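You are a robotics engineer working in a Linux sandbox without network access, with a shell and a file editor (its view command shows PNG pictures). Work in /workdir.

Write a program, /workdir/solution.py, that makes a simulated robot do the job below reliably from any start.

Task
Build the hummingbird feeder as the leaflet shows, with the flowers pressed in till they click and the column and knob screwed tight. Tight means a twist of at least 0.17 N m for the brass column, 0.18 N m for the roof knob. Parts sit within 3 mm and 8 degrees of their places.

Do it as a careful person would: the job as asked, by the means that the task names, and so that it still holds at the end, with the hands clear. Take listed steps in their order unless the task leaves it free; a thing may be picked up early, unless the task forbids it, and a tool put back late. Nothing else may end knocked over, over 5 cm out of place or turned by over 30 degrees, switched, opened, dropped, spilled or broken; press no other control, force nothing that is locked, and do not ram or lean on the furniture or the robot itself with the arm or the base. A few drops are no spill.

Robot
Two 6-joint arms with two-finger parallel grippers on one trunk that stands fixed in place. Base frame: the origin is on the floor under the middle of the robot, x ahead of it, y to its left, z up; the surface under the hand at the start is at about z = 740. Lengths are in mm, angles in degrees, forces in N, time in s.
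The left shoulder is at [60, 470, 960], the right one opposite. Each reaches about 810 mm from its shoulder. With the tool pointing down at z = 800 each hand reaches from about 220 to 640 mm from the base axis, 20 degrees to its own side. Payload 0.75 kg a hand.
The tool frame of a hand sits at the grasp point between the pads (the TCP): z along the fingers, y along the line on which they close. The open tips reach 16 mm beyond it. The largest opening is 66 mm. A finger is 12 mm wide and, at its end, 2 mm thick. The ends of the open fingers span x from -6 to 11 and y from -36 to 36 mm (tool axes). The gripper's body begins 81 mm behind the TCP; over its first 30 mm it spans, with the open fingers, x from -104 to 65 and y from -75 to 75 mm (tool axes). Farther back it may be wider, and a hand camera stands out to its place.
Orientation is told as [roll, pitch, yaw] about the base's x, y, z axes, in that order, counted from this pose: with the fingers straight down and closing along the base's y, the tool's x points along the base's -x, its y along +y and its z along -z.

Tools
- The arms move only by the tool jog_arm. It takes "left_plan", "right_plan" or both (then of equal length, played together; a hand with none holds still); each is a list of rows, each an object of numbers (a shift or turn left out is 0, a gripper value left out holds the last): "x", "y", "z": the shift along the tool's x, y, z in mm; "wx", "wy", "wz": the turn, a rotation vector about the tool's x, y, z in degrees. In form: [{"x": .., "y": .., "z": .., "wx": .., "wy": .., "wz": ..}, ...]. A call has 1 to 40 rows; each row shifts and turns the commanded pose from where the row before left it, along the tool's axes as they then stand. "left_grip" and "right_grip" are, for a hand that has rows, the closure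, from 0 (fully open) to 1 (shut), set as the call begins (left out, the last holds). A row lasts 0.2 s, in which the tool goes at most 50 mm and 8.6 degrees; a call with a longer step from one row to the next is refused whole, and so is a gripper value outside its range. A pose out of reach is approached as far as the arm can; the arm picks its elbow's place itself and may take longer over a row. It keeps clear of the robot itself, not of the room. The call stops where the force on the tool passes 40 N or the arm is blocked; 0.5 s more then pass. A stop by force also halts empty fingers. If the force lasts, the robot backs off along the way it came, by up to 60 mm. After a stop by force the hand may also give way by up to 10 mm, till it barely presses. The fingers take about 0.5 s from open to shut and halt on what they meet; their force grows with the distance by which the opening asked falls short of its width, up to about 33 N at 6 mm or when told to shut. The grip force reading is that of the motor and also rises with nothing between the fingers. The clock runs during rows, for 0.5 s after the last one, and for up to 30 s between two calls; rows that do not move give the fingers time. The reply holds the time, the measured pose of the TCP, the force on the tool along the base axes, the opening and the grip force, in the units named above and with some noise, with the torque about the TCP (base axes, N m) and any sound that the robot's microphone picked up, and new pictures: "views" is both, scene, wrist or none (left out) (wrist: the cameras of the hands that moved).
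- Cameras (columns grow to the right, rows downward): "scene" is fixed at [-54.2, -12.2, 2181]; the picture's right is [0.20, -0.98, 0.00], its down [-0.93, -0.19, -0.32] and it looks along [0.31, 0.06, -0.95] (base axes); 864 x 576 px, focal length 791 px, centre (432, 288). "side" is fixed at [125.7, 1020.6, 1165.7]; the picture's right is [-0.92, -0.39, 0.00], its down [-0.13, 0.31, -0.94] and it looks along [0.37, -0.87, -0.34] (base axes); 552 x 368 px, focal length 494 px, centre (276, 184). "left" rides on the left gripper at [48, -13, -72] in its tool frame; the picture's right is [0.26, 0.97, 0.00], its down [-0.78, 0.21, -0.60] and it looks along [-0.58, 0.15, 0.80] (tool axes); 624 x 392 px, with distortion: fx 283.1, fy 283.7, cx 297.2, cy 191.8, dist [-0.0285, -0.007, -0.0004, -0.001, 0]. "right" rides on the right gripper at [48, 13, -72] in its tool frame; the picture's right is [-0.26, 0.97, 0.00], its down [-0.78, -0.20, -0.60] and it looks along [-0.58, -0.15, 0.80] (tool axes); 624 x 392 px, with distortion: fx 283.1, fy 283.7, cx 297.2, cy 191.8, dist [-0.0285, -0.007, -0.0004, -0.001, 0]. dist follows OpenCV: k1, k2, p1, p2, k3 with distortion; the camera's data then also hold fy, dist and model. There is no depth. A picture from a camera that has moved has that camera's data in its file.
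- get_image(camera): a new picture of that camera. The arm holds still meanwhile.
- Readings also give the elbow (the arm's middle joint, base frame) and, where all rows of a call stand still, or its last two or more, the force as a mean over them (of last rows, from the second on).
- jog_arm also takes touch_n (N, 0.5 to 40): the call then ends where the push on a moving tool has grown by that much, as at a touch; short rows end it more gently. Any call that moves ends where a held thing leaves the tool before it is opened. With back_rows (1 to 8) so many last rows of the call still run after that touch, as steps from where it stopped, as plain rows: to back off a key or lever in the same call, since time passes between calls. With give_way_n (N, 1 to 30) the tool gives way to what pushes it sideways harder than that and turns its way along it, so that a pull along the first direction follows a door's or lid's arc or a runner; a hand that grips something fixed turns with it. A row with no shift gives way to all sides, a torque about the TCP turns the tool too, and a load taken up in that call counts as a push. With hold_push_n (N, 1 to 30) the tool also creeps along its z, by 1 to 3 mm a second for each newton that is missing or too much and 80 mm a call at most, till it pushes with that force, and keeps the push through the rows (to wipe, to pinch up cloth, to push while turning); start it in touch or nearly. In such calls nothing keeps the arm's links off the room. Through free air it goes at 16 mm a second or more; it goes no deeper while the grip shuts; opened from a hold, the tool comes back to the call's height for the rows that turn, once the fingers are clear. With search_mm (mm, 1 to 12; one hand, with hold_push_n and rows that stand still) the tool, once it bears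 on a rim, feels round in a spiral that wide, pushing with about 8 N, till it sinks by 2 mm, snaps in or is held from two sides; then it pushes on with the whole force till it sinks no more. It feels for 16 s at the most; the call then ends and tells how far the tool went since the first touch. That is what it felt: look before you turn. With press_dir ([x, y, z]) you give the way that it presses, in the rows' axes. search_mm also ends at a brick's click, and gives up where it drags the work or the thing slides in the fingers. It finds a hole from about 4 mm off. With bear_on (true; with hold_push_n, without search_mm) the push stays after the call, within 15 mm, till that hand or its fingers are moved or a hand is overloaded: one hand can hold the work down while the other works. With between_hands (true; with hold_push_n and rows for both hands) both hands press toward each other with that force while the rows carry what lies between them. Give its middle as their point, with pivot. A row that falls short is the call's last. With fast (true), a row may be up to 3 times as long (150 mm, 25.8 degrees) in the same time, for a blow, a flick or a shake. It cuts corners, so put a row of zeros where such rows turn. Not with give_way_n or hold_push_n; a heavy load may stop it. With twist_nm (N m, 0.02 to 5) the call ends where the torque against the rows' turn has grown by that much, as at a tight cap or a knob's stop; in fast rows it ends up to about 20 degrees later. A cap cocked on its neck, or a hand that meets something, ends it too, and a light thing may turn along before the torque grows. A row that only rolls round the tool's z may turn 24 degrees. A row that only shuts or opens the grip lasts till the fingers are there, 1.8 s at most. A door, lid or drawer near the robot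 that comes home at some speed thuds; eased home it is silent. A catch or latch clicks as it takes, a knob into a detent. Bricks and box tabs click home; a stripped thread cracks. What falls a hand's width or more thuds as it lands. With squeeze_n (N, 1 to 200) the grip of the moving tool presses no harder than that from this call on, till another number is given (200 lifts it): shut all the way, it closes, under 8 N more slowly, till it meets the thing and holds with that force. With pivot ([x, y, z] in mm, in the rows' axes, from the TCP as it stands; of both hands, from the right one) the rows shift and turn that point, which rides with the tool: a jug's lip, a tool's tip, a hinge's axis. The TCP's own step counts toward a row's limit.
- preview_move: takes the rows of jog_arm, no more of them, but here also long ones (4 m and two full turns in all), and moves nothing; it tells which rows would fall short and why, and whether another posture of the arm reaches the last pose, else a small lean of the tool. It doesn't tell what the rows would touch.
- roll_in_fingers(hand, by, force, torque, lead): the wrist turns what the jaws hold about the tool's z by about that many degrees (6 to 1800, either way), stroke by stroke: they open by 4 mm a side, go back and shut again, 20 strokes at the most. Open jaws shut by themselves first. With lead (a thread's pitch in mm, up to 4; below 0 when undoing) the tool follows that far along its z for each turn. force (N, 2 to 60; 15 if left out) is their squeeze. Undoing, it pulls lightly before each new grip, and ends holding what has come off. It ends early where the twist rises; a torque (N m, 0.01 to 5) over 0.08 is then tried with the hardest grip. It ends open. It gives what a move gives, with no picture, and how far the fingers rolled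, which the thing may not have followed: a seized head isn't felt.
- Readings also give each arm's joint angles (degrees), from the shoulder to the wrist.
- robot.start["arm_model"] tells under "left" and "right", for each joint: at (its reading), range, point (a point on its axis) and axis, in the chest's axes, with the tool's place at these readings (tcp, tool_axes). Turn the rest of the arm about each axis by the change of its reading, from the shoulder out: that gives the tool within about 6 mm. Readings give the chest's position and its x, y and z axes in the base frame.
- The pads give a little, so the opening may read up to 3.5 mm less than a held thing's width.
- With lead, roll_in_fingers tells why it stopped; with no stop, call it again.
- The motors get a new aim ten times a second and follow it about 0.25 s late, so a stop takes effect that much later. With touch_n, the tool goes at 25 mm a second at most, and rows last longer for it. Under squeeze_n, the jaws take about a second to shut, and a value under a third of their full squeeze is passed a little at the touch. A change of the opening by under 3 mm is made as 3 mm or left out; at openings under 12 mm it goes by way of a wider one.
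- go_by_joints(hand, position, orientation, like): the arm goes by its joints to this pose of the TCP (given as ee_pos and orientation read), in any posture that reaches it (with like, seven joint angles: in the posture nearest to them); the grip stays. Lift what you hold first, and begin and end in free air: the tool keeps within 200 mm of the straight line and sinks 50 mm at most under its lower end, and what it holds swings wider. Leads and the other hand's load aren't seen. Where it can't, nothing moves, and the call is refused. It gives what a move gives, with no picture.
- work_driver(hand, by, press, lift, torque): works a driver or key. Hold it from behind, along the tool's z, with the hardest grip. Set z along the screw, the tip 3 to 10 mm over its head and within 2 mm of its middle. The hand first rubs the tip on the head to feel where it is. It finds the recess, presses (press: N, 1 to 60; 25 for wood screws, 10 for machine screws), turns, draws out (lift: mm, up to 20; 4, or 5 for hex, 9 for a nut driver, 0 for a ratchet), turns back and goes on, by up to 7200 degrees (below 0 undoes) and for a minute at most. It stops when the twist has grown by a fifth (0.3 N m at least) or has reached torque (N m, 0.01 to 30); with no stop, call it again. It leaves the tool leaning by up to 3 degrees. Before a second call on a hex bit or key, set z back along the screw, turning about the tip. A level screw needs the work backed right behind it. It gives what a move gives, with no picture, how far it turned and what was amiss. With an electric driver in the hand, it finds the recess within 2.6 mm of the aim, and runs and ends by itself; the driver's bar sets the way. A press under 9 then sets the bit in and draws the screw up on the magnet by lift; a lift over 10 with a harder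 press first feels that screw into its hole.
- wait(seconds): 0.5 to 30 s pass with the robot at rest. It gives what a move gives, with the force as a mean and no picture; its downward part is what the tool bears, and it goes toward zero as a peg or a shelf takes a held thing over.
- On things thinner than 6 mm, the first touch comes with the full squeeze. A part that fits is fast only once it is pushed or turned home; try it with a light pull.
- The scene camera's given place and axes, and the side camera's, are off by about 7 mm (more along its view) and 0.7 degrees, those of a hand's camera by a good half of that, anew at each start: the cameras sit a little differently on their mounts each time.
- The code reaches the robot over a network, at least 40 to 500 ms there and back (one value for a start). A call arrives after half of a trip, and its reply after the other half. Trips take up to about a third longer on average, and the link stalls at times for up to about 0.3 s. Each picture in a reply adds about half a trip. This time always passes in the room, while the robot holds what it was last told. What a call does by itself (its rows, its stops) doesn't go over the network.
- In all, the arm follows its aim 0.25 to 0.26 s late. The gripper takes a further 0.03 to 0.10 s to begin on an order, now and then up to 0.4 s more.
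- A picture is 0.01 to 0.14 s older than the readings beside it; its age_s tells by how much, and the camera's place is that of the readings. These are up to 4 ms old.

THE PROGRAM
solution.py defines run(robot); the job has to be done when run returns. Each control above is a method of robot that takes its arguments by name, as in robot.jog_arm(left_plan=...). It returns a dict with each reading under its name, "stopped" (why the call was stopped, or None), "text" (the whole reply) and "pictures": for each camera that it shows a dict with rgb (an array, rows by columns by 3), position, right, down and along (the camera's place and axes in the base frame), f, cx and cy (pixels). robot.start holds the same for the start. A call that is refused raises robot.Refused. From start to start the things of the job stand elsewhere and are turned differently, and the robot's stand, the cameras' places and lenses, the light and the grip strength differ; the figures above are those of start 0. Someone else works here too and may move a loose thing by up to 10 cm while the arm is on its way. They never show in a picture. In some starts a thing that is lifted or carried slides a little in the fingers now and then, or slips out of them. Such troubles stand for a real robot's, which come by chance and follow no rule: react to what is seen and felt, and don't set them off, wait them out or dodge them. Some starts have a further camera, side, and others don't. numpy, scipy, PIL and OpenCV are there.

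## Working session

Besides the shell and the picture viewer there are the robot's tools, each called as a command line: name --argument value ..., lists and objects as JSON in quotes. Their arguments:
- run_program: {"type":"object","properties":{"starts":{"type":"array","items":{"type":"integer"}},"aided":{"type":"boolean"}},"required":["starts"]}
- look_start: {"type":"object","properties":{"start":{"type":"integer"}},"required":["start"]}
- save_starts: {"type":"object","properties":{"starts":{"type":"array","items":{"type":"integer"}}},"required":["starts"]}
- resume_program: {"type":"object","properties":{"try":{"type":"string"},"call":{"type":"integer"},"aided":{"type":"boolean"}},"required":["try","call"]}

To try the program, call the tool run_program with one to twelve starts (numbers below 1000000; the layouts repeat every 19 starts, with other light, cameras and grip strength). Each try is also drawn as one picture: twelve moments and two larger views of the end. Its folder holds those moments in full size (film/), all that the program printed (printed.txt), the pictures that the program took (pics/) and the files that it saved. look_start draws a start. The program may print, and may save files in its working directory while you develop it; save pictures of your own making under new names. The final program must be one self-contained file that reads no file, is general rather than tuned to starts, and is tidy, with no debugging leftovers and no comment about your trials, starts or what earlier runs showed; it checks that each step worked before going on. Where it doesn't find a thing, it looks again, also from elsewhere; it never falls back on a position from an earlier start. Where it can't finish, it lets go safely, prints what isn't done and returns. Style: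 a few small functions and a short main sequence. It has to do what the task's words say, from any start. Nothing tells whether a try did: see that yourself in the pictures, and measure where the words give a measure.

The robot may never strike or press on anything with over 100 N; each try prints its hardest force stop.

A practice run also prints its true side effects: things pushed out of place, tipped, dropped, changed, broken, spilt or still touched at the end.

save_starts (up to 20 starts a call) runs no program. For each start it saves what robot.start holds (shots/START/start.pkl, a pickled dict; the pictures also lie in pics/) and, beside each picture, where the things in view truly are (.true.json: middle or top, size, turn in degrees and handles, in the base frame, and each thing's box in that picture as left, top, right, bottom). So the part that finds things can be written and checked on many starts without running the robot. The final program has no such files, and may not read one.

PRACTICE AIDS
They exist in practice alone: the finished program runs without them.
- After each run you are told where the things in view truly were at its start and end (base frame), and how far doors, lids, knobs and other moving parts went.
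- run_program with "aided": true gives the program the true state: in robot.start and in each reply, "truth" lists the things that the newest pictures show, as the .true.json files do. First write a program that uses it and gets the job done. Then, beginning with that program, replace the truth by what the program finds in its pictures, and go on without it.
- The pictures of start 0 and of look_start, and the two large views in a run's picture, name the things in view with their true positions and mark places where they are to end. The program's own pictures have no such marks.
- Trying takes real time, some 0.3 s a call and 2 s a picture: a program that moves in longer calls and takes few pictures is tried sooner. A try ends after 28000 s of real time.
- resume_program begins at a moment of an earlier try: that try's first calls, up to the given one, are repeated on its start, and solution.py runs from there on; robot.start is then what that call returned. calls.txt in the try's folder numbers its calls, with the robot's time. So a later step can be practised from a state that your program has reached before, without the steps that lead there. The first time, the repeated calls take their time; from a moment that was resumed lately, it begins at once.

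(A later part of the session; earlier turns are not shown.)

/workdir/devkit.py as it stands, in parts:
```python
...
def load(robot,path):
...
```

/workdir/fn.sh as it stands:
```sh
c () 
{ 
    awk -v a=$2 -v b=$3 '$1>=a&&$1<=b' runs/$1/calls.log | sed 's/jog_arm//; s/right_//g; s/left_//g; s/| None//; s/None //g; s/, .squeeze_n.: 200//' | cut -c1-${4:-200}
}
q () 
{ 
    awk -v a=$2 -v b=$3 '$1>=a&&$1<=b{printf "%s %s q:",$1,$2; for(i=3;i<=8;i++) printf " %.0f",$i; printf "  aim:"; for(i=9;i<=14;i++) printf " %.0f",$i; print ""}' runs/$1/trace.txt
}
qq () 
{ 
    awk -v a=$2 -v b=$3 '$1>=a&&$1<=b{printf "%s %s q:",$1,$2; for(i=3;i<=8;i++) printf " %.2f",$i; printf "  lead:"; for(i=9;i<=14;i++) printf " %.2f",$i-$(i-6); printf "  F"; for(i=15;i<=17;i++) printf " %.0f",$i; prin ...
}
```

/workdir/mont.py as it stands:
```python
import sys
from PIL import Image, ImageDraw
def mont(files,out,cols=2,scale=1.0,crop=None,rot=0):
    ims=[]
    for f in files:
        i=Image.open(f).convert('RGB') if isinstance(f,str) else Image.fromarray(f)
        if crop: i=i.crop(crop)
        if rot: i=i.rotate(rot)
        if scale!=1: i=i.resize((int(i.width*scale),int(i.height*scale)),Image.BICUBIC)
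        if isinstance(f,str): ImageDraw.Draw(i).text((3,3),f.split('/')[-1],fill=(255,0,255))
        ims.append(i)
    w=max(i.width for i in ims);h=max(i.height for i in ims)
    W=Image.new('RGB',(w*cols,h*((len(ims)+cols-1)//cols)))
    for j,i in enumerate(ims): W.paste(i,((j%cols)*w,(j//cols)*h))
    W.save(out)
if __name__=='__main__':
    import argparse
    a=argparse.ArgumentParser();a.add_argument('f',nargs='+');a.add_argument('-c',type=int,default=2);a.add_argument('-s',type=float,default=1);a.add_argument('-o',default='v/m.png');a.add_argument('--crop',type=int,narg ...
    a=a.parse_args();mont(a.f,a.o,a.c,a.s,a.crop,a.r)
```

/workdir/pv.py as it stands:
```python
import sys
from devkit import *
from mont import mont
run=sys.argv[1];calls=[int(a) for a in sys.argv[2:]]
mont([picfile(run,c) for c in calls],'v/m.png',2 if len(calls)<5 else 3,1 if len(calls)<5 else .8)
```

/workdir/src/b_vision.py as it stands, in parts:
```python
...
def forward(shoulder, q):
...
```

```bash
cd /workdir; grep -n -E "heard" runs/046_start21/calls.log | cut -c1-260; . ./fn.sh; c 046_start21 405 412 220; sed -n 113,126p runs/046_start21/log.txt | cut -c1-200
```

```text
352:352 676.3 jog_arm {'left_plan': 3} | [444.4, 56.1, 896.5] [2.7, 10.3, -175.4] [4.4, -5.4, 27.0] [-0.05, 0.05, -0.01] 26.2 32.8 | None heard: snap
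396:396 759.9 jog_arm {'left_plan': 3} | [447.8, 120.6, 898.5] [-1.3, 3.9, 5.3] [3.3, -2.6, 18.7] [-0.19, 0.03, 0.02] 26.2 33.1 | None heard: snap
509:509 1063.1 jog_arm {'left_plan': 3} | [384.0, 124.9, 896.8] [3.5, -36.0, -84.8] [13.0, -10.9, 36.1] [-0.24, -0.32, -0.09] 26.2 33.1 | None heard: snap
510:510 1064.5 jog_arm {'left_plan': 3} | [384.2, 124.9, 898.9] [3.6, -36.2, -84.8] [5.7, -4.6, 2.7] [-0.09, -0.25, 0.03] 26.2 32.9 | None heard: pop
549:549 1139.3 jog_arm {'right_plan': 3} | [386.0, 60.1, 898.4] [0.6, -23.4, 61.0] [5.4, 10.7, 17.9] [0.05, -0.3, 0.05] 26.2 32.7 | None heard: snap
405 780.1  {'plan': 1} | [326.0, -127.6, 777.7] [-3.0, -32.7, -45.1] [-1.4, 3.0, -2.5] [-0.16, -0.07, -0.05] 47.1 0.1  
406 781.7  {'plan': 4} | [330.9, -140.3, 797.7] [-4.2, -34.7, -44.4] [-5.0, 10.4, 1.3] [-0.13, -0.05, -0.08] 47.1 0.1  
407 782.7  {'plan': 1} | [330.7, -140.9, 795.0] [-4.0, -35.1, -44.7] [0.6, -2.8, 2.4] [0.15, 0.1, 0.07] 47.1 0.0  
408 783.7  {'plan': 1} | [329.8, -140.0, 793.1] [-4.1, -34.7, -44.7] [2.7, -8.3, -2.1] [-0.14, -0.06, -0.07] 47.1 0.2  
409 784.7  {'plan': 1} | [329.3, -138.5, 791.0] [-3.9, -34.3, -44.8] [3.3, -9.6, -2.8] [-0.11, 0.02, 0.02] 47.1 0.0  
410 786.0  {'plan': 3} | [333.7, -139.0, 769.5] [-3.1, -33.2, -45.3] [-3.6, 10.3, 2.0] [-0.16, 0.0, -0.02] 47.1 0.0  
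411 787.0  {'plan': 1} | [332.7, -142.8, 773.4] [-3.4, -33.8, -45.1] [-0.5, 2.7, -1.0] [-0.08, 0.04, -0.01] 47.1 0.0  
412 788.6  {'plan': 4} | [317.1, -127.2, 811.4] [-3.5, -34.3, -45.2] [3.6, -9.7, -2.4] [0.17, 0.07, 0.07] 47.1 0.0  
  plan flower left tilt 30 final [380. 123. 875.] cost 7 here 0
  seen [ 0.24  1.05  0.13  0.5   0.42 -2.32] 0.66 0.56
Trouble: something keeps the fingers from the flower
TROUBLE at call 411 
  found feeder [414.22  93.16 740.01] 0.0 0.52
  track [0.69 0.74] [-0.17  0.67  1.06 -0.06  0.25  0.14] other [ 0.45 -0.01  0.37] [-1.69  1.8  -3.23] [-1.95  1.64 -3.85] hold  top [-0.2 -0.2 -0.3  0.9] [0.67 0.78 0.   0.74 0.52 0.78]
  as expected? 0.65 [ 339.48 -135.7   740.72]
  plan flower left tilt 25 final [381. 121. 876.] cost 8 here 3
  seen [ 0.22  0.36 -0.19  0.48 -0.15 -0.08] 0.7 0.54
Trouble: something keeps the fingers from the flower
TROUBLE at call 445 
  found feeder [413.92  93.31 739.87] -0.0 0.54
  track [0.74 0.75] [ 0.57  0.68  0.81 -0.04  0.23  0.02] other [0.33 0.05 0.59] [-1.49  1.95 -2.78] [-1.55  2.23 -3.84] hold  top [-0.2 -0.2 -0.2 -0.3] [0.65 0.8  0.   0.75 0.5  0.79]
  as expected? 0.65 [ 339.51 -135.41  740.82]
```

```bash
cd /workdir; for r in runs/046_*; do grep -B3 -E "something keeps" $r/log.txt | grep -E "plan|seen|Trouble" | cut -c1-150 | sed "s|^|${r:9} |"; grep -A1 "something keeps" $r/log.txt | grep TROUBLE; done; ls -R runs/046_start21 | head -30
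```

```text
start21   plan flower left tilt 30 final [380. 123. 875.] cost 7 here 0
start21   seen [ 0.24  1.05  0.13  0.5   0.42 -2.32] 0.66 0.56
start21 Trouble: something keeps the fingers from the flower
start21   plan flower left tilt 25 final [381. 121. 876.] cost 8 here 3
start21   seen [ 0.22  0.36 -0.19  0.48 -0.15 -0.08] 0.7 0.54
start21 Trouble: something keeps the fingers from the flower
TROUBLE at call 411 
TROUBLE at call 445 
start24   plan cover right tilt 0 final [373. -64. 882.] cost 0 here 0
start24   seen [-0.14  0.74  0.62  0.48 -0.19  0.06] 0.81 0.62
start24 Trouble: something keeps the fingers from the cover
TROUBLE at call 310 
start28   plan flower left tilt 25 final [446.  68. 875.] cost 5 here 0
start28   seen [ 0.18 -1.67 -1.    0.35  0.45 -0.14] 0.73 0.45
start28 Trouble: something keeps the fingers from the flower
TROUBLE at call 323 
start29   plan knob left tilt 40 final [384.  80. 981.] cost 10 here 2
start29   seen [-0.32 -0.66  0.73 -0.09  0.04 -0.3 ] 0.73 0.53
start29 Trouble: something keeps the fingers from the knob
TROUBLE at call 653 
start45   plan flower left tilt 100 final [ 301. -128.  743.] cost 132 here 112
start45   seen [-0.14  0.1  -0.23  0.34 -0.25 -0.38] 0.69 0.39
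start45 Trouble: something keeps the fingers from the flower
start45   plan flower left tilt -95 final [351. 438. 743.] cost 144 here 125
start45   seen [ 0.07  1.41 -0.36  0.82 -0.14 -0.43] 0.58 0.68
start45 Trouble: something keeps the fingers from the flower
start45   plan flower left tilt 100 final [ 301. -128.  743.] cost 177 here 157
start45   seen [-0.18 -0.29  0.07  0.26 -0.17 -0.11] 0.69 0.41
start45 Trouble: something keeps the fingers from the flower
TROUBLE at call 84 
TROUBLE at call 120 
TROUBLE at call 154 
runs/046_start21:
calls.log
calls.txt
film
film.png
log.txt
pics
printed.txt
solution.py
state_1.pkl
state_10.pkl
state_11.pkl
state_12.pkl
state_13.pkl
state_14.pkl
state_15.pkl
state_2.pkl
state_3.pkl
state_4.pkl
state_5.pkl
state_6.pkl
state_7.pkl
state_8.pkl
state_9.pkl
state_survey.pkl
trace.txt

runs/046_start21/film:
00_0s.png
01_46s.png
```

```bash
cd /workdir; cat runs/0[34]*/calls.log | grep -o "heard: .*" | sort | uniq -c; grep -B1 -A1 "heard: .*pop" runs/0*/calls.log | cut -c1-220; . ./fn.sh; c 046_start21 401 412 220;  qq 046_start21 401 412; qq 046_start21 494 513
```

```text
      1 heard: pop
    181 heard: snap
      2 heard: thud
      1 heard: thud / stopped in row 15 (left hand): the held thing left the tool; the commanded pose is now the measured one
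      1 heard: thud / stopped in row 6 (right hand): the held thing left the tool; the commanded pose is now the measured one
      1 heard: thud / stopped in row 7 (right hand): the held thing left the tool; the commanded pose is now the measured one
      1 heard: thud / stopped in row 9 (right hand): the held thing left the tool; the commanded pose is now the measured one
runs/046_start21/calls.log-509 1063.1 jog_arm {'left_plan': 3} | [384.0, 124.9, 896.8] [3.5, -36.0, -84.8] [13.0, -10.9, 36.1] [-0.24, -0.32, -0.09] 26.2 33.1 | None heard: snap
runs/046_start21/calls.log:510 1064.5 jog_arm {'left_plan': 3} | [384.2, 124.9, 898.9] [3.6, -36.2, -84.8] [5.7, -4.6, 2.7] [-0.09, -0.25, 0.03] 26.2 32.9 | None heard: pop
runs/046_start21/calls.log-511 1065.9 jog_arm {'left_plan': 1, 'squeeze_n': 200, 'left_grip': 0.4363636363636363} | [385.2, 125.0, 899.4] [3.5, -36.3, -84.4] [0.8, -1.4, -0.1] [0.02, -0.09, 0.04] 37.2 0.1 | None 
401 772.3  {'plan': 24} | [334.4, -419.0, 1012.2] [2.3, -0.1, 9.7] [2.5, 1.4, 0.9] [0.03, -0.08, -0.01] 66.1 0.1  
402 777.7  {'plan': 23, 'grip': 0.0} | [312.6, -115.2, 815.6] [-1.6, -33.1, -43.5] [0.8, -2.6, 1.5] [0.12, 0.08, 0.07] 66.1 0.0  
403 777.7 get_image {'camera': 'left'}  | taken
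404 779.2  {'plan': 1, 'grip': 0.28787878787878785} | [325.9, -120.3, 771.3] [-2.4, -31.9, -45.5] [-2.8, 6.9, 1.0] [0.16, 0.03, 0.07] 47.1 0.1  
405 780.1  {'plan': 1} | [326.0, -127.6, 777.7] [-3.0, -32.7, -45.1] [-1.4, 3.0, -2.5] [-0.16, -0.07, -0.05] 47.1 0.1  
406 781.7  {'plan': 4} | [330.9, -140.3, 797.7] [-4.2, -34.7, -44.4] [-5.0, 10.4, 1.3] [-0.13, -0.05, -0.08] 47.1 0.1  
407 782.7  {'plan': 1} | [330.7, -140.9, 795.0] [-4.0, -35.1, -44.7] [0.6, -2.8, 2.4] [0.15, 0.1, 0.07] 47.1 0.0  
408 783.7  {'plan': 1} | [329.8, -140.0, 793.1] [-4.1, -34.7, -44.7] [2.7, -8.3, -2.1] [-0.14, -0.06, -0.07] 47.1 0.2  
409 784.7  {'plan': 1} | [329.3, -138.5, 791.0] [-3.9, -34.3, -44.8] [3.3, -9.6, -2.8] [-0.11, 0.02, 0.02] 47.1 0.0  
410 786.0  {'plan': 3} | [333.7, -139.0, 769.5] [-3.1, -33.2, -45.3] [-3.6, 10.3, 2.0] [-0.16, 0.0, -0.02] 47.1 0.0  
411 787.0  {'plan': 1} | [332.7, -142.8, 773.4] [-3.4, -33.8, -45.1] [-0.5, 2.7, -1.0] [-0.08, 0.04, -0.01] 47.1 0.0  
412 788.6  {'plan': 4} | [317.1, -127.2, 811.4] [-3.5, -34.3, -45.2] [3.6, -9.7, -2.4] [0.17, 0.07, 0.07] 47.1 0.0  
401 0 q: 8.88 -14.31 114.59 2.34 79.65 -1.24  lead: 0.23 0.29 -0.26 -0.76 0.52 0.47  F 2 1 1
402 1 q: -70.69 48.98 66.50 22.53 35.89 -41.70  lead: 0.15 0.24 1.21 -0.92 -1.64 0.18  F 1 -3 2
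404 1 q: -68.76 55.51 62.31 18.23 32.91 -35.35  lead: -0.07 0.88 -1.02 -1.31 -0.73 0.44  F -3 7 1
405 1 q: -68.99 55.87 60.53 18.04 33.44 -35.45  lead: -0.19 -1.61 -0.52 -1.24 -0.61 0.35  F -1 3 -2
406 1 q: -68.97 55.83 57.27 17.43 34.45 -34.82  lead: -0.08 0.45 -0.19 -0.83 -1.02 0.27  F -5 10 1
407 1 q: -69.07 56.08 57.49 18.16 33.73 -35.31  lead: -0.08 0.65 0.17 -1.29 -0.65 0.65  F 1 -3 2
408 1 q: -69.04 56.13 57.61 17.66 33.83 -34.92  lead: 0.13 -1.51 0.47 -1.07 -0.51 0.60  F 3 -8 -2
409 1 q: -69.03 56.19 57.77 17.54 34.04 -34.80  lead: 0.04 -1.76 0.64 -0.76 -0.57 0.37  F 3 -10 -3
410 1 q: -68.67 59.65 54.71 17.05 34.77 -33.81  lead: 0.06 0.41 -0.17 -0.73 -0.77 0.15  F -4 10 2
411 1 q: -68.91 59.68 54.09 17.33 34.80 -34.27  lead: 0.01 -2.07 0.25 -0.78 -1.13 0.34  F -0 3 -1
412 1 q: -69.87 50.85 64.22 19.03 33.34 -36.59  lead: -0.03 -2.35 0.67 -1.34 -0.59 0.65  F 4 -10 -2
494 1 q: -37.34 14.20 109.81 -43.47 34.91 78.50  lead: -0.29 1.28 0.24 1.49 -0.66 -1.42  F 1 0 3
495 1 q: -37.37 14.32 110.23 -44.00 34.50 79.13  lead: -0.27 1.41 -0.03 2.11 -0.24 -2.05  F 2 -0 3
496 1 q: -37.37 14.61 110.34 -44.41 34.26 79.55  lead: -0.27 1.36 0.00 2.62 0.03 -2.47  F 2 -2 3
497 1 q: -37.29 14.65 110.39 -44.15 34.21 79.35  lead: -0.34 1.66 0.17 2.49 0.10 -2.28  F 2 -2 3
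498 1 q: -37.34 14.92 110.36 -43.84 34.10 78.93  lead: -0.29 1.73 0.40 2.31 0.25 -1.86  F 7 -5 4
499 1 q: -37.34 15.00 110.50 -44.37 33.82 79.21  lead: -0.30 1.98 0.46 2.98 0.55 -2.14  F 7 -3 8
500 1 q: -37.30 15.06 110.51 -44.48 33.86 79.43  lead: -0.33 2.26 0.66 3.22 0.55 -2.36  F 7 -5 12
501 1 q: -37.31 15.01 110.52 -44.26 33.94 79.15  lead: -0.32 2.65 0.86 3.13 0.49 -2.08  F 4 -5 13
502 1 q: -37.35 15.04 110.51 -44.13 33.98 79.11  lead: -0.29 2.96 1.08 3.14 0.49 -2.04  F 6 -5 19
503 1 q: -37.39 15.04 110.59 -44.34 33.78 79.28  lead: -0.25 3.30 1.20 3.48 0.71 -2.21  F 11 -8 17
504 1 q: -37.33 15.08 110.67 -44.48 33.73 79.49  lead: -0.30 3.59 1.33 3.75 0.79 -2.42  F 8 -7 23
505 1 q: -37.34 15.08 110.67 -44.50 33.74 79.66  lead: -0.29 3.93 1.54 3.91 0.81 -2.60  F 11 -8 23
506 1 q: -37.32 15.07 110.76 -44.59 33.74 79.70  lead: -0.31 4.28 1.65 4.13 0.84 -2.64  F 8 -6 27
507 1 q: -37.31 15.07 110.74 -44.62 33.81 79.81  lead: -0.33 4.61 1.87 4.29 0.80 -2.75  F 12 -8 29
508 1 q: -37.35 15.08 110.80 -44.65 33.68 79.74  lead: -0.28 4.94 2.02 4.45 0.96 -2.69  F 12 -9 32
509 1 q: -37.30 15.11 110.80 -44.72 33.79 79.86  lead: -0.34 5.25 2.23 4.66 0.88 -2.80  F 13 -11 36
510 1 q: -37.25 14.85 110.81 -44.79 33.86 79.84  lead: -0.38 1.12 -0.47 3.00 0.43 -2.77  F 6 -5 3
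511 1 q: -37.18 14.86 110.73 -44.83 33.81 79.58  lead: -0.46 1.11 -0.39 3.04 0.48 -2.50  F 1 -1 -0
512 1 q: -34.19 9.59 112.39 -39.70 40.27 75.73  lead: -0.15 -0.29 -0.04 2.02 -0.14 -1.63  F 5 -4 -2
513 1 q: -34.18 9.51 112.45 -39.54 40.30 75.61  lead: -0.15 -0.22 -0.11 1.86 -0.18 -1.51  F 4 -2 -1
```

```bash
cd /workdir; . ./fn.sh; c 046_start24 303 310 150; qq 046_start24 303 310; echo; c 046_start28 316 323 150; qq 046_start28 316 323; echo; c 046_start29 646 653 150; qq 046_start29 646 653; echo; c 046_start45 76 84 150; qq 046_start45 76 84; cat runs/0[34]*/calls.log | grep "heard: snap" | awk -F'[][]' '{split($6,a,","); print int(sqrt(a[1]^2+a[2]^2+a[3]^2)/3)*3}' | sort -n | uniq -c | tr '\n' ';'
```

```text
303 532.4 get_image {'camera': 'right'}  | taken
304 537.9  {'plan': 20} | [327.5, 421.8, 1019.5] [-1.4, -0.2, -9.7] [5.3, -1.2, 0.7] [-0.03, -0.03, 0.0] 66.1 0.0  
305 542.5  {'plan': 20, 'grip': 0.0} | [500.6, -203.8, 830.1] [-0.8, 2.6, -3.2] [-6.0, -2.9, 0.3] [0.04, -0.1, -0.02] 66.1 0.1  
306 542.5 get_image {'camera': 'right'}  | taken
307 543.7  {'plan': 2, 'grip': 0.4696969696969697} | [498.7, -203.4, 785.7] [-0.3, 2.6, -3.4] [1.0, -0.1, 1.7] [-0.09, 0.06, 0.01] 35.0 0.1  
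308 544.6  {'plan': 2} | [497.5, -203.7, 771.9] [-0.4, 2.6, -3.4] [0.0, -0.2, 2.1] [-0.04, 0.13, -0.06] 35.0 0.0  
309 545.4  {'plan': 1} | [497.3, -203.9, 771.6] [-0.5, 2.6, -3.3] [2.8, 1.2, -1.3] [0.02, 0.01, -0.01] 35.0 0.1  
310 546.3  {'plan': 1} | [497.0, -204.0, 771.7] [-0.5, 2.7, -3.3] [4.1, 3.3, -2.2] [-0.04, -0.07, 0.01] 35.0 0.1  
304 1 q: -9.18 -15.99 114.73 -1.42 81.08 0.74  lead: -0.91 -0.03 -0.46 1.21 0.47 -0.92  F 5 -1 1
305 0 q: 30.83 42.23 69.79 0.84 70.59 33.72  lead: 0.15 -0.21 0.54 0.32 -0.56 0.01  F -6 -3 0
307 0 q: 30.81 45.82 72.23 1.35 64.28 33.60  lead: 0.28 0.40 0.99 0.26 -0.84 -0.14  F 1 -0 2
308 0 q: 30.89 47.06 72.77 1.28 62.54 33.66  lead: 0.20 0.28 1.00 0.13 -0.63 -0.19  F 0 -0 2
309 0 q: 30.91 47.08 72.80 1.18 62.55 33.63  lead: 0.09 -1.45 0.77 0.24 -0.24 -0.19  F 3 1 -1
310 0 q: 30.90 47.07 72.81 1.24 62.64 33.59  lead: 0.01 -1.99 0.65 0.25 -0.18 -0.13  F 4 3 -2

316 536.9 get_image {'camera': 'left'}  | taken
317 543.0  {'plan': 20} | [325.3, -416.7, 1017.6] [3.4, -0.9, 8.8] [3.0, 1.1, 2.2] [-0.01, -0.1, -0.01] 66.1 0.0  
318 548.0  {'plan': 22, 'grip': 0.0} | [347.9, -70.2, 820.3] [0.8, -24.1, -66.3] [-0.2, -1.2, 1.5] [0.13, 0.09, -0.02] 66.1 0.0  
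319 548.0 get_image {'camera': 'left'}  | taken
320 549.1  {'plan': 2, 'grip': 0.28787878787878785} | [356.7, -82.7, 778.2] [-0.5, -23.3, -65.9] [-4.4, 6.9, 2.0] [-0.15, -0.11, 0.02] 47.0 0.1  
321 549.8  {'plan': 1} | [356.2, -84.6, 779.4] [-0.3, -23.3, -66.2] [-0.3, 2.2, -2.0] [-0.15, -0.07, 0.02] 47.0 0.1  
322 551.2  {'plan': 3} | [358.2, -94.7, 782.9] [-0.3, -24.7, -66.7] [0.0, -0.2, 1.1] [0.16, 0.1, -0.01] 47.0 0.1  
323 552.0  {'plan': 1} | [356.7, -93.5, 779.6] [-0.4, -24.5, -66.6] [2.8, -5.7, -2.3] [-0.05, -0.05, -0.02] 47.0 0.1  
317 0 q: 8.85 -16.67 115.77 3.45 80.01 -0.55  lead: -0.19 -0.72 0.31 -0.48 0.61 0.25  F 3 1 2
318 1 q: -61.58 45.95 68.28 -1.70 41.69 5.58  lead: 0.48 0.49 1.06 -1.10 -0.95 1.03  F -0 -1 2
320 1 q: -61.00 53.76 61.42 -3.66 41.69 7.24  lead: 0.36 0.39 0.45 -1.15 -0.53 1.25  F -4 7 2
321 1 q: -61.17 53.94 60.79 -3.41 42.12 7.16  lead: 0.20 -1.86 0.80 -1.30 -0.65 1.35  F -0 2 -2
322 1 q: -61.37 55.04 58.27 -3.76 42.18 7.63  lead: 0.12 0.04 1.22 -1.15 -0.84 0.95  F 0 -0 1
323 1 q: -61.44 55.08 58.80 -3.81 41.80 7.54  lead: 0.13 -2.22 1.21 -0.96 -0.56 0.91  F 3 -6 -2

646 1347.1 get_image {'camera': 'left'}  | taken
647 1355.6  {'plan': 19} | [323.1, -418.1, 1021.7] [3.6, -0.3, 11.9] [4.0, 1.2, 1.2] [-0.01, -0.03, -0.03] 66.0 0.1  
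648 1361.2  {'plan': 22, 'grip': 0.0} | [322.5, -116.7, 802.9] [4.7, -39.9, -38.7] [-1.8, 7.6, 0.2] [0.08, -0.03, 0.0] 65.8 0.1  
649 1361.2 get_image {'camera': 'left'}  | taken
650 1363.4  {'plan': 2, 'grip': 0.28787878787878785} | [340.4, -125.9, 762.4] [4.8, -39.4, -38.7] [-7.4, 14.0, 7.2] [0.06, 0.13, -0.1] 46.6 0.2  
651 1364.5  {'plan': 1} | [342.1, -126.4, 762.2] [4.6, -39.2, -38.9] [0.1, -2.0, -1.4] [0.05, -0.01, 0.08] 46.7 0.4  
652 1366.5  {'plan': 4} | [350.1, -134.9, 768.2] [3.7, -40.4, -38.3] [-3.0, 11.1, 2.1] [-0.08, -0.01, -0.11] 46.7 0.1  
653 1367.7  {'plan': 1} | [351.5, -135.9, 769.3] [3.5, -40.9, -37.8] [2.3, -6.1, -3.0] [0.0, 0.0, -0.02] 46.7 0.1  
647 0 q: 8.47 -16.72 115.03 3.65 81.63 -3.97  lead: 0.30 0.90 -0.20 -0.43 0.19 0.10  F 4 1 1
648 1 q: -73.64 52.87 64.50 43.31 39.17 -65.33  lead: -0.08 -1.73 1.48 1.05 -0.94 -1.54  F -2 8 0
650 1 q: -72.08 60.73 56.76 42.22 38.45 -63.31  lead: 0.24 -0.82 0.97 0.51 -1.27 -0.68  F -7 14 7
651 1 q: -71.81 60.87 56.40 41.43 38.25 -62.21  lead: -0.02 -3.20 1.39 1.12 -1.05 -1.45  F 0 -2 -1
652 1 q: -71.34 62.14 53.01 40.72 38.56 -60.97  lead: -0.04 -1.33 1.59 1.32 -0.95 -1.72  F -3 11 2
653 1 q: -71.34 62.30 52.69 41.35 38.57 -61.81  lead: -0.29 -3.78 2.32 1.04 -1.17 -1.34  F 2 -6 -3

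76 216.3  {'plan': 28} | [373.5, -82.7, 888.6] [-2.0, -27.8, 110.2] [2.1, 1.3, 2.3] [-0.08, 0.06, 0.05] 66.1 0.2  
77 216.3 get_image {'camera': 'right'}  | taken
78 233.2  {'plan': 17} | [330.9, -425.5, 1012.8] [-2.3, -1.5, 10.8] [5.8, 2.2, 2.5] [0.01, 0.05, 0.01] 66.1 0.1  
79 238.7  {'plan': 22, 'grip': 0.0} | [352.2, 81.8, 812.2] [0.3, -32.0, 45.6] [-0.5, -0.4, 1.7] [0.18, 0.07, 0.11] 66.1 0.0  
80 238.7 get_image {'camera': 'left'}  | taken
81 240.6  {'plan': 2, 'grip': 0.4545454545454546} | [366.3, 96.3, 780.1] [0.7, -31.8, 44.9] [0.5, -2.5, 1.3] [0.11, 0.07, 0.08] 36.0 0.1  
82 241.7  {'plan': 1} | [368.4, 99.0, 778.4] [0.6, -31.9, 45.3] [3.0, -5.4, -1.6] [0.14, 0.09, 0.08] 36.0 0.2  
83 243.0  {'plan': 2} | [372.8, 104.2, 769.8] [0.3, -31.7, 45.4] [0.4, -1.8, 1.3] [0.13, 0.05, 0.12] 36.0 0.1  
84 244.5  {'plan': 3} | [375.3, 106.2, 764.8] [0.5, -31.8, 45.2] [-10.7, 6.6, 14.4] [0.04, 0.02, 0.02] 34.7 0.0  
76 0 q: 41.26 25.98 91.49 31.40 54.18 -85.27  lead: 0.02 0.32 0.42 0.08 0.01 0.18  F 2 1 2
78 0 q: 11.01 -16.14 116.19 -2.35 78.47 0.68  lead: 0.07 -0.28 -0.14 -0.77 0.50 0.58  F 6 2 2
79 1 q: -64.77 44.74 75.15 30.82 75.02 -122.57  lead: -0.25 0.69 0.24 0.31 -0.20 -0.12  F -0 -0 2
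81 1 q: -62.57 47.05 77.68 32.11 69.84 -122.90  lead: 0.14 0.76 0.50 0.52 -0.49 -0.36  F 0 -2 1
82 1 q: -62.23 47.11 78.00 32.31 69.52 -123.21  lead: 0.13 -0.99 0.43 0.14 -0.42 0.03  F 3 -5 -2
83 1 q: -61.48 47.51 79.10 32.83 67.61 -123.60  lead: 0.15 1.10 -0.19 0.23 0.12 0.18  F 0 -2 1
84 1 q: -61.14 48.12 79.07 33.11 67.11 -123.54  lead: 0.72 1.74 -0.23 0.64 -0.95 -0.13  F -11 7 14
      6 12;     18 15;     46 18;     42 21;     28 24;     25 27;      9 30;      4 33;      2 36;      1 39;
```

```bash
cd /workdir; cat > t51.py <<'E'
# offline test of slack estimators on the recorded traces
from devkit import *
from h_build import *
def fr(q): return np.array([.2, max(.4, .003 * (norm(forward(0 * UP, q)[:2, 3]) - 120)), .3, .2, .25, .25])
data=[]
for f in sorted(glob.glob('runs/046_*/trace.txt')):
    d=np.loadtxt(f)
    rows={}
    for l in open(f.replace('trace.txt','calls.log')):
        if '_plan' in l: rows[int(l.split()[0])]=(int(l.split("_plan': ")[1].split(',')[0].split('}')[0]),'| None \n' in l)
    for s in (0,1):
        e=d[d[:,1]==s];e=e[[int(k) in rows for k in e[:,0]]]
        data.append((e[:,2:8],e[:,8:14],e[:,14:17],np.array([rows[int(k)] for k in e[:,0]]),np.array([fr(q) for q in e[:,2:8]]),e[:,17:20]))
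pickle.dump(data,open('/tmp/tr.pkl','wb'))
E
python t51.py; cat > t52.py <<'E'
from devkit import *
data=pickle.load(open('/tmp/tr.pkl','rb'))
def run(beta,thr=.12,k=.8,maxrows=99,scale=1):
    E=[[] for _ in range(6)];S=[0]*6
    for Q,A,F,R,FR,M in data:
        slack=np.zeros(6)
        for i in range(1,len(Q)):
            dq=Q[i]-Q[i-1];da=A[i]-A[i-1];f=FR[i]*scale;s=np.sign(dq)
            if not R[i,1] or not R[i-1,1]: slack=np.zeros(6);continue
            sag=A[i-1]-Q[i-1]-slack
            free=max(np.linalg.norm(F[i]),np.linalg.norm(F[i-1]))<11 and abs(F[i,2])<3.5 and abs(F[i-1,2])<3.5
            pred=sag+s*np.maximum(k*f,slack*s)
            if free and R[i,0]<5:
                for j in range(6):
                    if thr<abs(dq[j])<6: E[j].append(((pred[j]-(A[i]-Q[i])[j])*s[j],R[i-1,0]>4))
            slack=np.clip(slack+da-dq,-f,f)
            moved=(np.abs(dq)>thr)&(np.sign(da)==s)&(R[i,0]<=maxrows)
            slack=np.where(moved&(slack*s<k*f),slack+beta*(s*k*f-slack),slack)
    return E
for args in [(0,),(.5,),(1,),(.5,.12,.8,4),(1,.12,.8,4),(.7,.12,.8,4,1.2),(.7,.12,.8,4,.85)]:
    E=run(*args);print(args,' | '.join('%5.2f %.2f (%.2f)'%(np.mean(e[e[:,1]==0,0]),np.std(e[e[:,1]==0,0]),np.sqrt(np.mean(e[e[:,1]==1,0]**2))) for e in map(np.array,E)))
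E
python t52.py; cat /tmp/o0 /tmp/o1
```

```text
(0,)  0.07 0.13 (0.19) |  0.09 0.56 (1.42) |  0.19 0.34 (1.11) |  0.22 0.24 (0.76) |  0.23 0.30 (0.55) |  0.25 0.34 (0.74)
(0.5,)  0.07 0.12 (0.16) |  0.09 0.52 (1.48) |  0.15 0.32 (1.13) |  0.23 0.23 (0.76) |  0.22 0.29 (0.56) |  0.23 0.33 (0.75)
(1,)  0.08 0.13 (0.18) |  0.06 0.49 (1.71) |  0.14 0.32 (1.19) |  0.25 0.24 (0.77) |  0.21 0.31 (0.60) |  0.23 0.35 (0.77)
(0.5, 0.12, 0.8, 4)  0.07 0.12 (0.19) |  0.07 0.52 (1.42) |  0.15 0.32 (1.10) |  0.23 0.23 (0.76) |  0.22 0.29 (0.55) |  0.23 0.34 (0.74)
(1, 0.12, 0.8, 4)  0.08 0.13 (0.19) |  0.06 0.49 (1.41) |  0.14 0.32 (1.10) |  0.25 0.24 (0.76) |  0.21 0.31 (0.55) |  0.23 0.35 (0.74)
(0.7, 0.12, 0.8, 4, 1.2)  0.09 0.13 (0.21) |  0.14 0.50 (1.48) |  0.16 0.32 (1.11) |  0.26 0.24 (0.77) |  0.24 0.30 (0.56) |  0.25 0.35 (0.75)
(0.7, 0.12, 0.8, 4, 0.85)  0.06 0.12 (0.18) |  0.02 0.52 (1.39) |  0.13 0.32 (1.10) |  0.22 0.23 (0.76) |  0.20 0.29 (0.55) |  0.21 0.33 (0.74)
25 13 weak [(0.64, 'flow'), (0.67, 'foot'), (0.69, 'flow')] false [(0.38, 'flow'), (0.42, 'flow'), (0.52, 'flow')]
044_start10 13 weak [(0.64, 'foot'), (0.68, 'flow'), (0.7, 'colu')] false [(0.19, 'foot'), (0.21, 'foot')]
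044_start11 13 weak [(0.68, 'foot'), (0.71, 'flow'), (0.72, 'knob')] false []
044_start13 13 weak [(0.61, 'foot'), (0.69, 'knob'), (0.7, 'flow')] false [(0.08, 'foot'), (0.11, 'foot')]
044_start17 13 weak [(0.72, 'perc'), (0.73, 'flow'), (0.73, 'flow')] false []
```

```bash
cd /workdir; sed -n 1,60p runs/046_start45/log.txt | cut -c1-170; python pv.py 046_start45 77 80 115 149
```

```text
calibration 3842 1481 813 0.116
== checkpoint survey call 38 t 112
  site [442.58  61.69] -> [390.95  80.  ] [511. 642.] 48.0 room 119.0
  plan flower left tilt 0 final [391. 290. 740.] cost 0 here 0
  seen [ 0.29  1.12  0.17  0.03  0.01 -0.48] 0.74 0.31
  gripped 0.0 [-0.26  0.95 -0.87]
Trouble: the flower is not in the fingers
TROUBLE at call 49 
  found feeder [442.63  61.43 740.01] 3.0 0.65
  track [0.69 0.69] [ 0.16 -0.28 -1.06 -0.03  0.39  0.12] other [ 0.76 -0.65 -0.34] [0.   1.05 1.59] [-0.26  1.27  0.84] hold  top [-0.  -0.  -0.5  2. ] [0.69]
  as expected? 0.03 [335.69  67.69 741.68]
  table [(np.float64(0.67), array([374., 100., 750.]))]
  found [('flower', array([365.41,  91.16, 744.12]), 65, np.float64(0.67))]
  site [442.74  60.71] -> [390.95  80.  ] [511. 642.] 48.0 room 118.0
  plan flower left tilt 100 final [ 301. -128.  743.] cost 132 here 112
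  seen [-0.14  0.1  -0.23  0.34 -0.25 -0.38] 0.69 0.39
Trouble: something keeps the fingers from the flower
TROUBLE at call 84 
  found feeder [442.83  61.41 740.  ] 2.0 0.68
  track [0.7 0.7] [-0.54 -0.35 -0.64  0.05  0.36  0.09] other [ 0.8  -0.96 -1.  ] [-0.08  0.39  1.25] [-0.32  0.42  0.98] hold  top [-0.   0.  -0.3  1.5] [0.7]
  as expected? 0.71 [365.2   91.15 743.6 ]
  site [442.9   61.06] -> [390.95  80.  ] [511. 642.] 48.0 room 118.0
  plan flower left tilt -95 final [351. 438. 743.] cost 144 here 125
  seen [ 0.07  1.41 -0.36  0.82 -0.14 -0.43] 0.58 0.68
Trouble: something keeps the fingers from the flower
TROUBLE at call 120 
  found feeder [442.82  61.38 739.95] 3.0 0.65
  track [0.7 0.7] [ 0.18 -0.   -0.95 -0.03  0.37  0.11] other [ 0.46 -0.84 -0.38] [-0.01  0.28  1.04] [-0.51  0.82  0.36] hold  top [ 0.  -0.  -0.4  1.8] [0.7]
  as expected? 0.75 [364.73  91.07 743.64]
  site [443.07  61.06] -> [390.95  80.  ] [511. 642.] 48.0 room 118.0
  plan flower left tilt 100 final [ 301. -128.  743.] cost 177 here 157
  seen [-0.18 -0.29  0.07  0.26 -0.17 -0.11] 0.69 0.41
Trouble: something keeps the fingers from the flower
TROUBLE at call 154 
  found feeder [442.75  61.42 739.98] 2.0 0.67
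  track [0.71 0.71] [-0.26  0.04 -0.92  0.05  0.35  0.08] other [ 0.62 -0.85 -0.02] [-0.06  0.65  1.77] [-0.01  1.21 -0.09] hold  top [ 0.   0.  -0.4  1.3] [0.71]
  as expected? 0.72 [365.04  91.   743.71]
  site [442.81  61.1 ] -> [390.95  80.  ] [511. 642.] 48.0 room 118.0
  plan flower left tilt -95 final [351. 438. 743.] cost 178 here 159
  seen [ 0.22  1.61 -0.35 -0.32  0.13 15.16] 0.58 0.7
  gripped 26.3 [8.37 3.88 0.62]
  hold [  1.33   1.12   3.31 -14.61  -0.95  -1.93] 0.74 26.3
  set down [-1.43  0.21 -3.15  0.08  0.58 -0.09] [-4.5, -0.9, 13.5]
  plan flower left tilt 0 final [391. 290. 740.] cost 0 here 0
  seen [-0.09  0.68  0.11  0.04 -0.06  0.  ] 0.71 0.29
  gripped 26.3 [ 0.54 -0.43 -0.87]
  hold [-1.2   0.07  1.46 -0.08 -1.12 -0.13] 0.75 26.3
  set down [ 0.86 -0.25 -0.63 -0.21 -0.09 -0.04] [-0.1, 0.7, 14.9]
  plan foot right tilt 30 final [391.  80. 740.] cost 3 here 3
  track [0.61] [ 0.14  1.34 -0.32  0.06  0.25  0.06] other hold  top [ 0.   0.  -0.1  1.1] [0.61]
  gripped 11.9 [-0.08  1.4  -5.15]
   drag [-49.1  29.9  -0.2   1.5  -1.7 -36.7] [-2.3, -1.6, -9.3] 11.9
   drag [-39.6  23.    0.    2.2  -1.6 -24.3] [9.0, 8.0, 0.1] 11.9
   drag [-29.1  17.5  -1.6   2.9  -0.2 -11.6] [10.4, 8.2, 0.1] 11.9
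   drag [ 7.5  0.3 -4.4  3.3 -0.4 -3.6] [-3.9, -8.4, -15.0] 11.9
   drag [ -1.   -4.2 -16.    2.3   0.5  -0.7] [-6.5, -13.2, -13.7] 11.9
   drag [ -1.6  -4.7 -11.8   1.8   0.6  -0.1] [2.9, 4.7, -11.6] 11.9
   drag [ 1.1 -0.3 -1.7  2.1  0.3  0. ] [2.9, 6.0, -7.0] 11.9
  track [0.67 0.67] [-1.05 -0.54  0.05  0.1   0.21  0.05] other [-0.27  3.11  0.81] hold  top [-0.   0.   0.   0.8] [0.67]
== checkpoint 1 call 256 t 668Traceback (most recent call last):
  File "/workdir/pv.py", line 5, in <module>
    mont([picfile(run,c) for c in calls],'v/m.png',2 if len(calls)<5 else 3,1 if len(calls)<5 else .8)
          ~~~~~~~^^^^^^^
  File "/workdir/devkit.py", line 78, in picfile
    return files[len(files)-len(calls)+calls.index(call)]
                                       ~~~~~~~~~~~^^^^^^
ValueError: 115 is not in list
```

View /workdir/v/m.png

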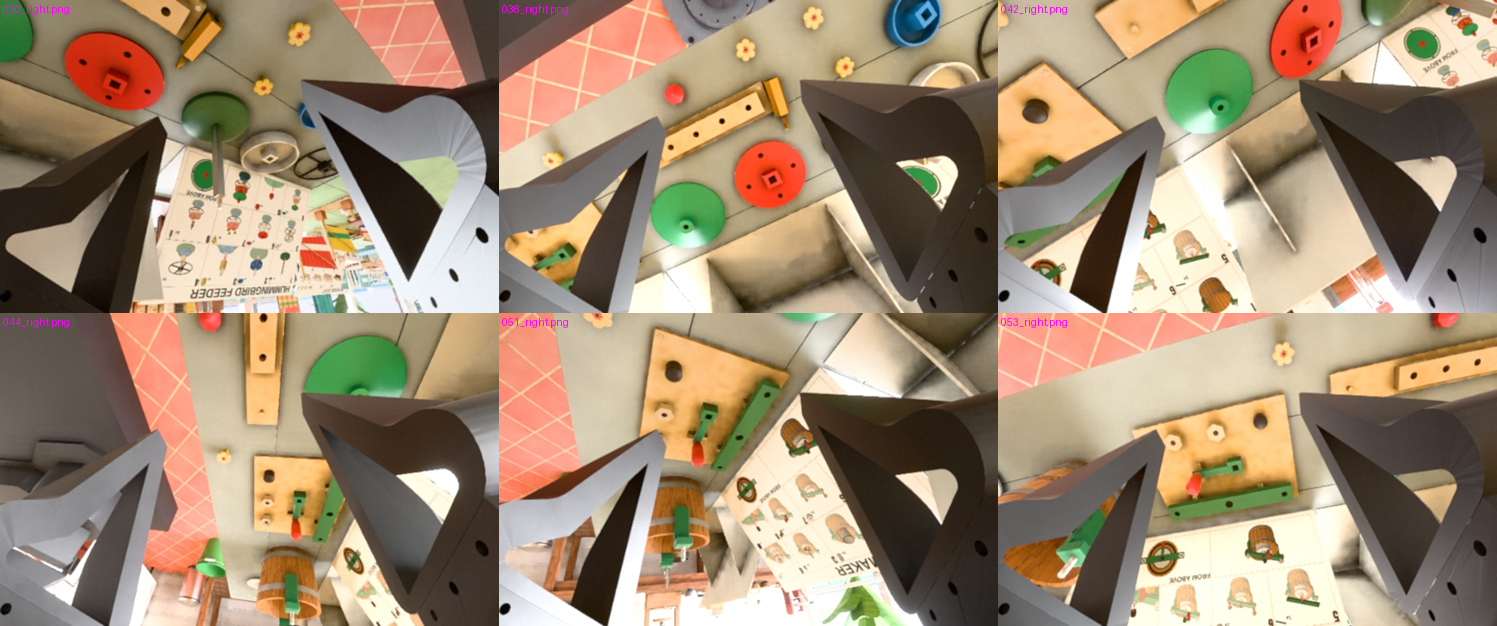

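```bash
cd /workdir; for r in runs/04[456]_*; do awk -v r=${r:5} '/^  plan /{p=$0} /^  gripped/{if(p~/flower/) print r, $2, $3,$4,$5,$6,"|",p}' $r/log.txt; done > /tmp/fg; wc -l /tmp/fg; awk '$2<25.5||$2>27.5' /tmp/fg | cut -c1-150; . ./fn.sh; c 046_start45 39 50 150; python pv.py 046_start45 $(grep get_image runs/046_start45/calls.log | awk '$1>39&&$1<120{print $1}' | sed -n '1p;6p;11p;12p')
```

```text
162 /tmp/fg
044_start18 0.0 [-2.81 -1.27 -1.06]  |   plan flower left tilt 25 final [379. 129. 876.] cost 8 here 2
044_start18 15.4 [-1.94 -1.31 -1.43]  |   plan flower left tilt -145 final [352. 279. 757.] cost 42 here 6
044_start8 15.1 [ 0.25 -0.03 -0.61] |   plan flower right tilt -130 final [356. -89. 757.] cost 36 here 10
045_start21 0.0 [ 1.25 1.3 -1.25] |   plan flower right tilt 25 final [392.  60. 876.] cost 7 here 0
045_start21 15.2 [ 0.11 0.32 -1.3 |   plan flower right tilt -140 final [ 500. -140.  757.] cost 43 here 5
046_start45 0.0 [-0.26 0.95 -0.87]  |   plan flower left tilt 0 final [391. 290. 740.] cost 0 here 0
39 115.1  {'plan': 9} | [333.6, -428.8, 1015.6] [-3.1, -1.4, 10.0] [4.8, 0.7, 2.0] [-0.02, 0.16, -0.04] 66.1 0.0  
40 120.0  {'plan': 19, 'grip': 0.0} | [326.8, 53.8, 848.7] [-0.5, -2.7, -106.3] [-3.2, 5.8, -0.8] [-0.05, -0.09, -0.03] 66.1 0.0  
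41 120.0 get_image {'camera': 'left'}  | taken
42 122.0  {'plan': 2, 'grip': 0.28787878787878785} | [325.9, 51.4, 807.1] [-0.5, -3.1, -106.8] [0.6, -1.0, 2.6] [0.15, 0.06, -0.02] 47.0 0.0  
43 123.5  {'plan': 1} | [325.8, 54.4, 802.1] [-1.1, -2.9, -106.8] [0.7, -1.2, 2.2] [0.1, 0.04, -0.01] 47.0 0.0  
44 124.6  {'plan': 1} | [327.7, 55.9, 801.5] [-1.3, -3.0, -106.5] [2.5, -4.2, -1.1] [-0.06, 0.03, -0.02] 47.0 0.1  
45 125.9  {'plan': 2} | [328.6, 55.2, 793.3] [-1.1, -3.1, -106.5] [0.7, -2.0, 2.3] [0.15, 0.08, -0.04] 47.0 0.1  
46 127.4  {'plan': 3} | [328.7, 55.1, 777.2] [-1.0, -3.0, -106.5] [0.4, -2.7, 2.3] [0.18, 0.1, 0.0] 47.0 0.0  
47 128.6  {'plan': 1} | [327.7, 56.6, 777.0] [-1.4, -2.7, -106.5] [2.7, -3.3, -1.5] [-0.04, 0.03, 0.05] 47.0 0.0  
48 129.8  {'plan': 1} | [328.0, 56.3, 776.6] [-1.2, -2.9, -106.0] [4.0, -5.7, -1.6] [0.13, 0.09, 0.01] 47.0 0.0  
49 131.1  {'plan': 1, 'grip': 1.0} | [327.8, 56.5, 776.8] [-1.2, -2.9, -105.9] [-0.8, 1.1, -2.2] [-0.12, -0.07, 0.02] 0.0 25.8  
50 132.4  {'plan': 1, 'grip': 0.8333333333333334} | [327.7, 56.4, 777.1] [-1.2, -2.8, -105.9] [0.1, 1.4, -2.6] [-0.16, -0.04, 0.07] 11.0 0.0  
```

View /workdir/v/m.png

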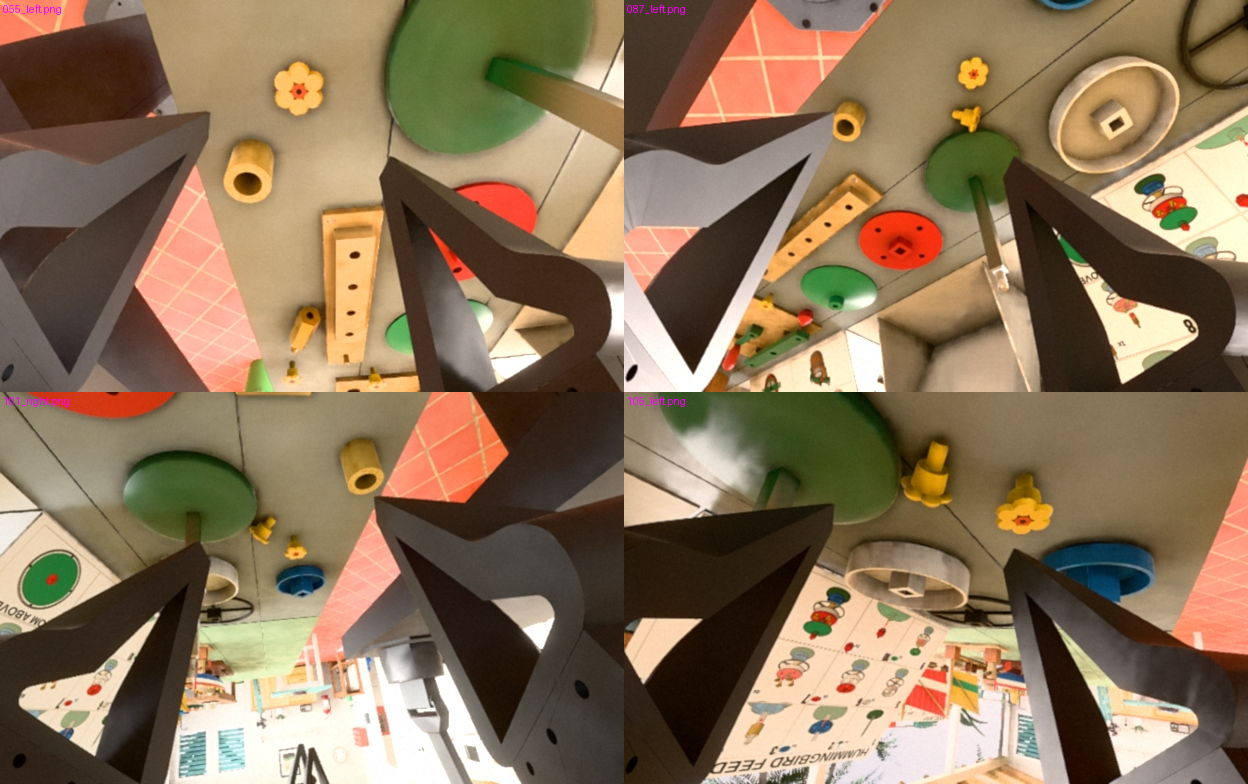

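```bash
cd /workdir; sleep 240; cat /tmp/o0 /tmp/o1; grep -n "clicks" src/*.py
```

```text
25 13 weak [(0.64, 'flow'), (0.67, 'foot'), (0.69, 'flow')] false [(0.38, 'flow'), (0.42, 'flow'), (0.52, 'flow')]
044_start10 13 weak [(0.64, 'foot'), (0.68, 'flow'), (0.7, 'colu')] false [(0.19, 'foot'), (0.21, 'foot')]
044_start12 13 weak [(0.71, 'foot'), (0.73, 'flow'), (0.74, 'flow')] false []
044_start15 13 weak [(0.65, 'foot'), (0.69, 'knob'), (0.71, 'flow')] false [(0.14, 'foot'), (0.18, 'foot')]
044_start18 13 weak [(0.69, 'foot'), (0.7, 'colu'), (0.71, 'flow')] false []
044_start33 13 weak [(0.71, 'foot'), (0.74, 'flow'), (0.74, 'spac')] false []
044_start8 13 weak [(0.62, 'perc'), (0.67, 'foot'), (0.75, 'flow')] false [(0.09, 'perc'), (0.12, 'perc')]
045_start20 13 weak [(0.68, 'foot'), (0.77, 'flow'), (0.77, 'flow')] false []
045_start22 13 weak [(0.61, 'foot'), (0.69, 'flow'), (0.69, 'knob')] false [(0.12, 'foot'), (0.15, 'foot')]
045_start24 13 weak [(0.62, 'colu'), (0.62, 'flow'), (0.69, 'flow')] false [(0.37, 'flow'), (0.4, 'spac'), (0.55, 'flow')]
044_start11 13 weak [(0.68, 'foot'), (0.71, 'flow'), (0.72, 'knob')] false []
044_start13 13 weak [(0.61, 'foot'), (0.69, 'knob'), (0.7, 'flow')] false [(0.08, 'foot'), (0.11, 'foot')]
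044_start17 13 weak [(0.72, 'perc'), (0.73, 'flow'), (0.73, 'flow')] false []
044_start19 13 weak [(0.65, 'foot'), (0.71, 'ant '), (0.71, 'basi')] false [(0.71, 'basi')]
044_start6 13 weak [(0.7, 'foot'), (0.74, 'flow'), (0.74, 'flow')] false []
044_start9 13 weak [(0.7, 'foot'), (0.74, 'flow'), (0.74, 'flow')] false []
045_start21 13 weak [(0.68, 'flow'), (0.68, 'foot'), (0.74, 'basi')] false []
045_start23 13 weak [(0.69, 'foot'), (0.69, 'perc'), (0.74, 'flow')] false []
045_start26 13 weak [(0.68, 'flow'), (0.68, 'foot'), (0.71, 'perc')] false []
045_start32 13 weak [(0.74, 'foot'), (0.74, 'knob'), (0.77, 'flow')] false []
045_start36 13 weak [(0.67, 'perc'), (0.72, 'foot'), (0.75, 'basi')] false []
046_start24 13 weak [(0.58, 'flow'), (0.63, 'colu'), (0.67, 'foot')] false [(0.27, 'flow'), (0.35, 'flow'), (0.38, 'colu')]
src/c_arm.py:41:        self.clicks = 0
src/c_arm.py:78:        self.clicks += 'snap' in reply['text'] or 'click' in reply['text']
src/g_steps.py:47:    arm.load, arm.hold, arm.clicks = part, untwist(twist(inv(arm.tool()) @ T) * [1, 0, 1, 0, 1, 0]) @ hold, 0
src/h_build.py:49:    """Presses a flower into a port of the cover until it clicks."""
src/h_build.py:55:            if not arm.clicks:
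src/h_build.py:60:        if arm.clicks:
src/h_build.py:66:    if not arm.clicks:
```

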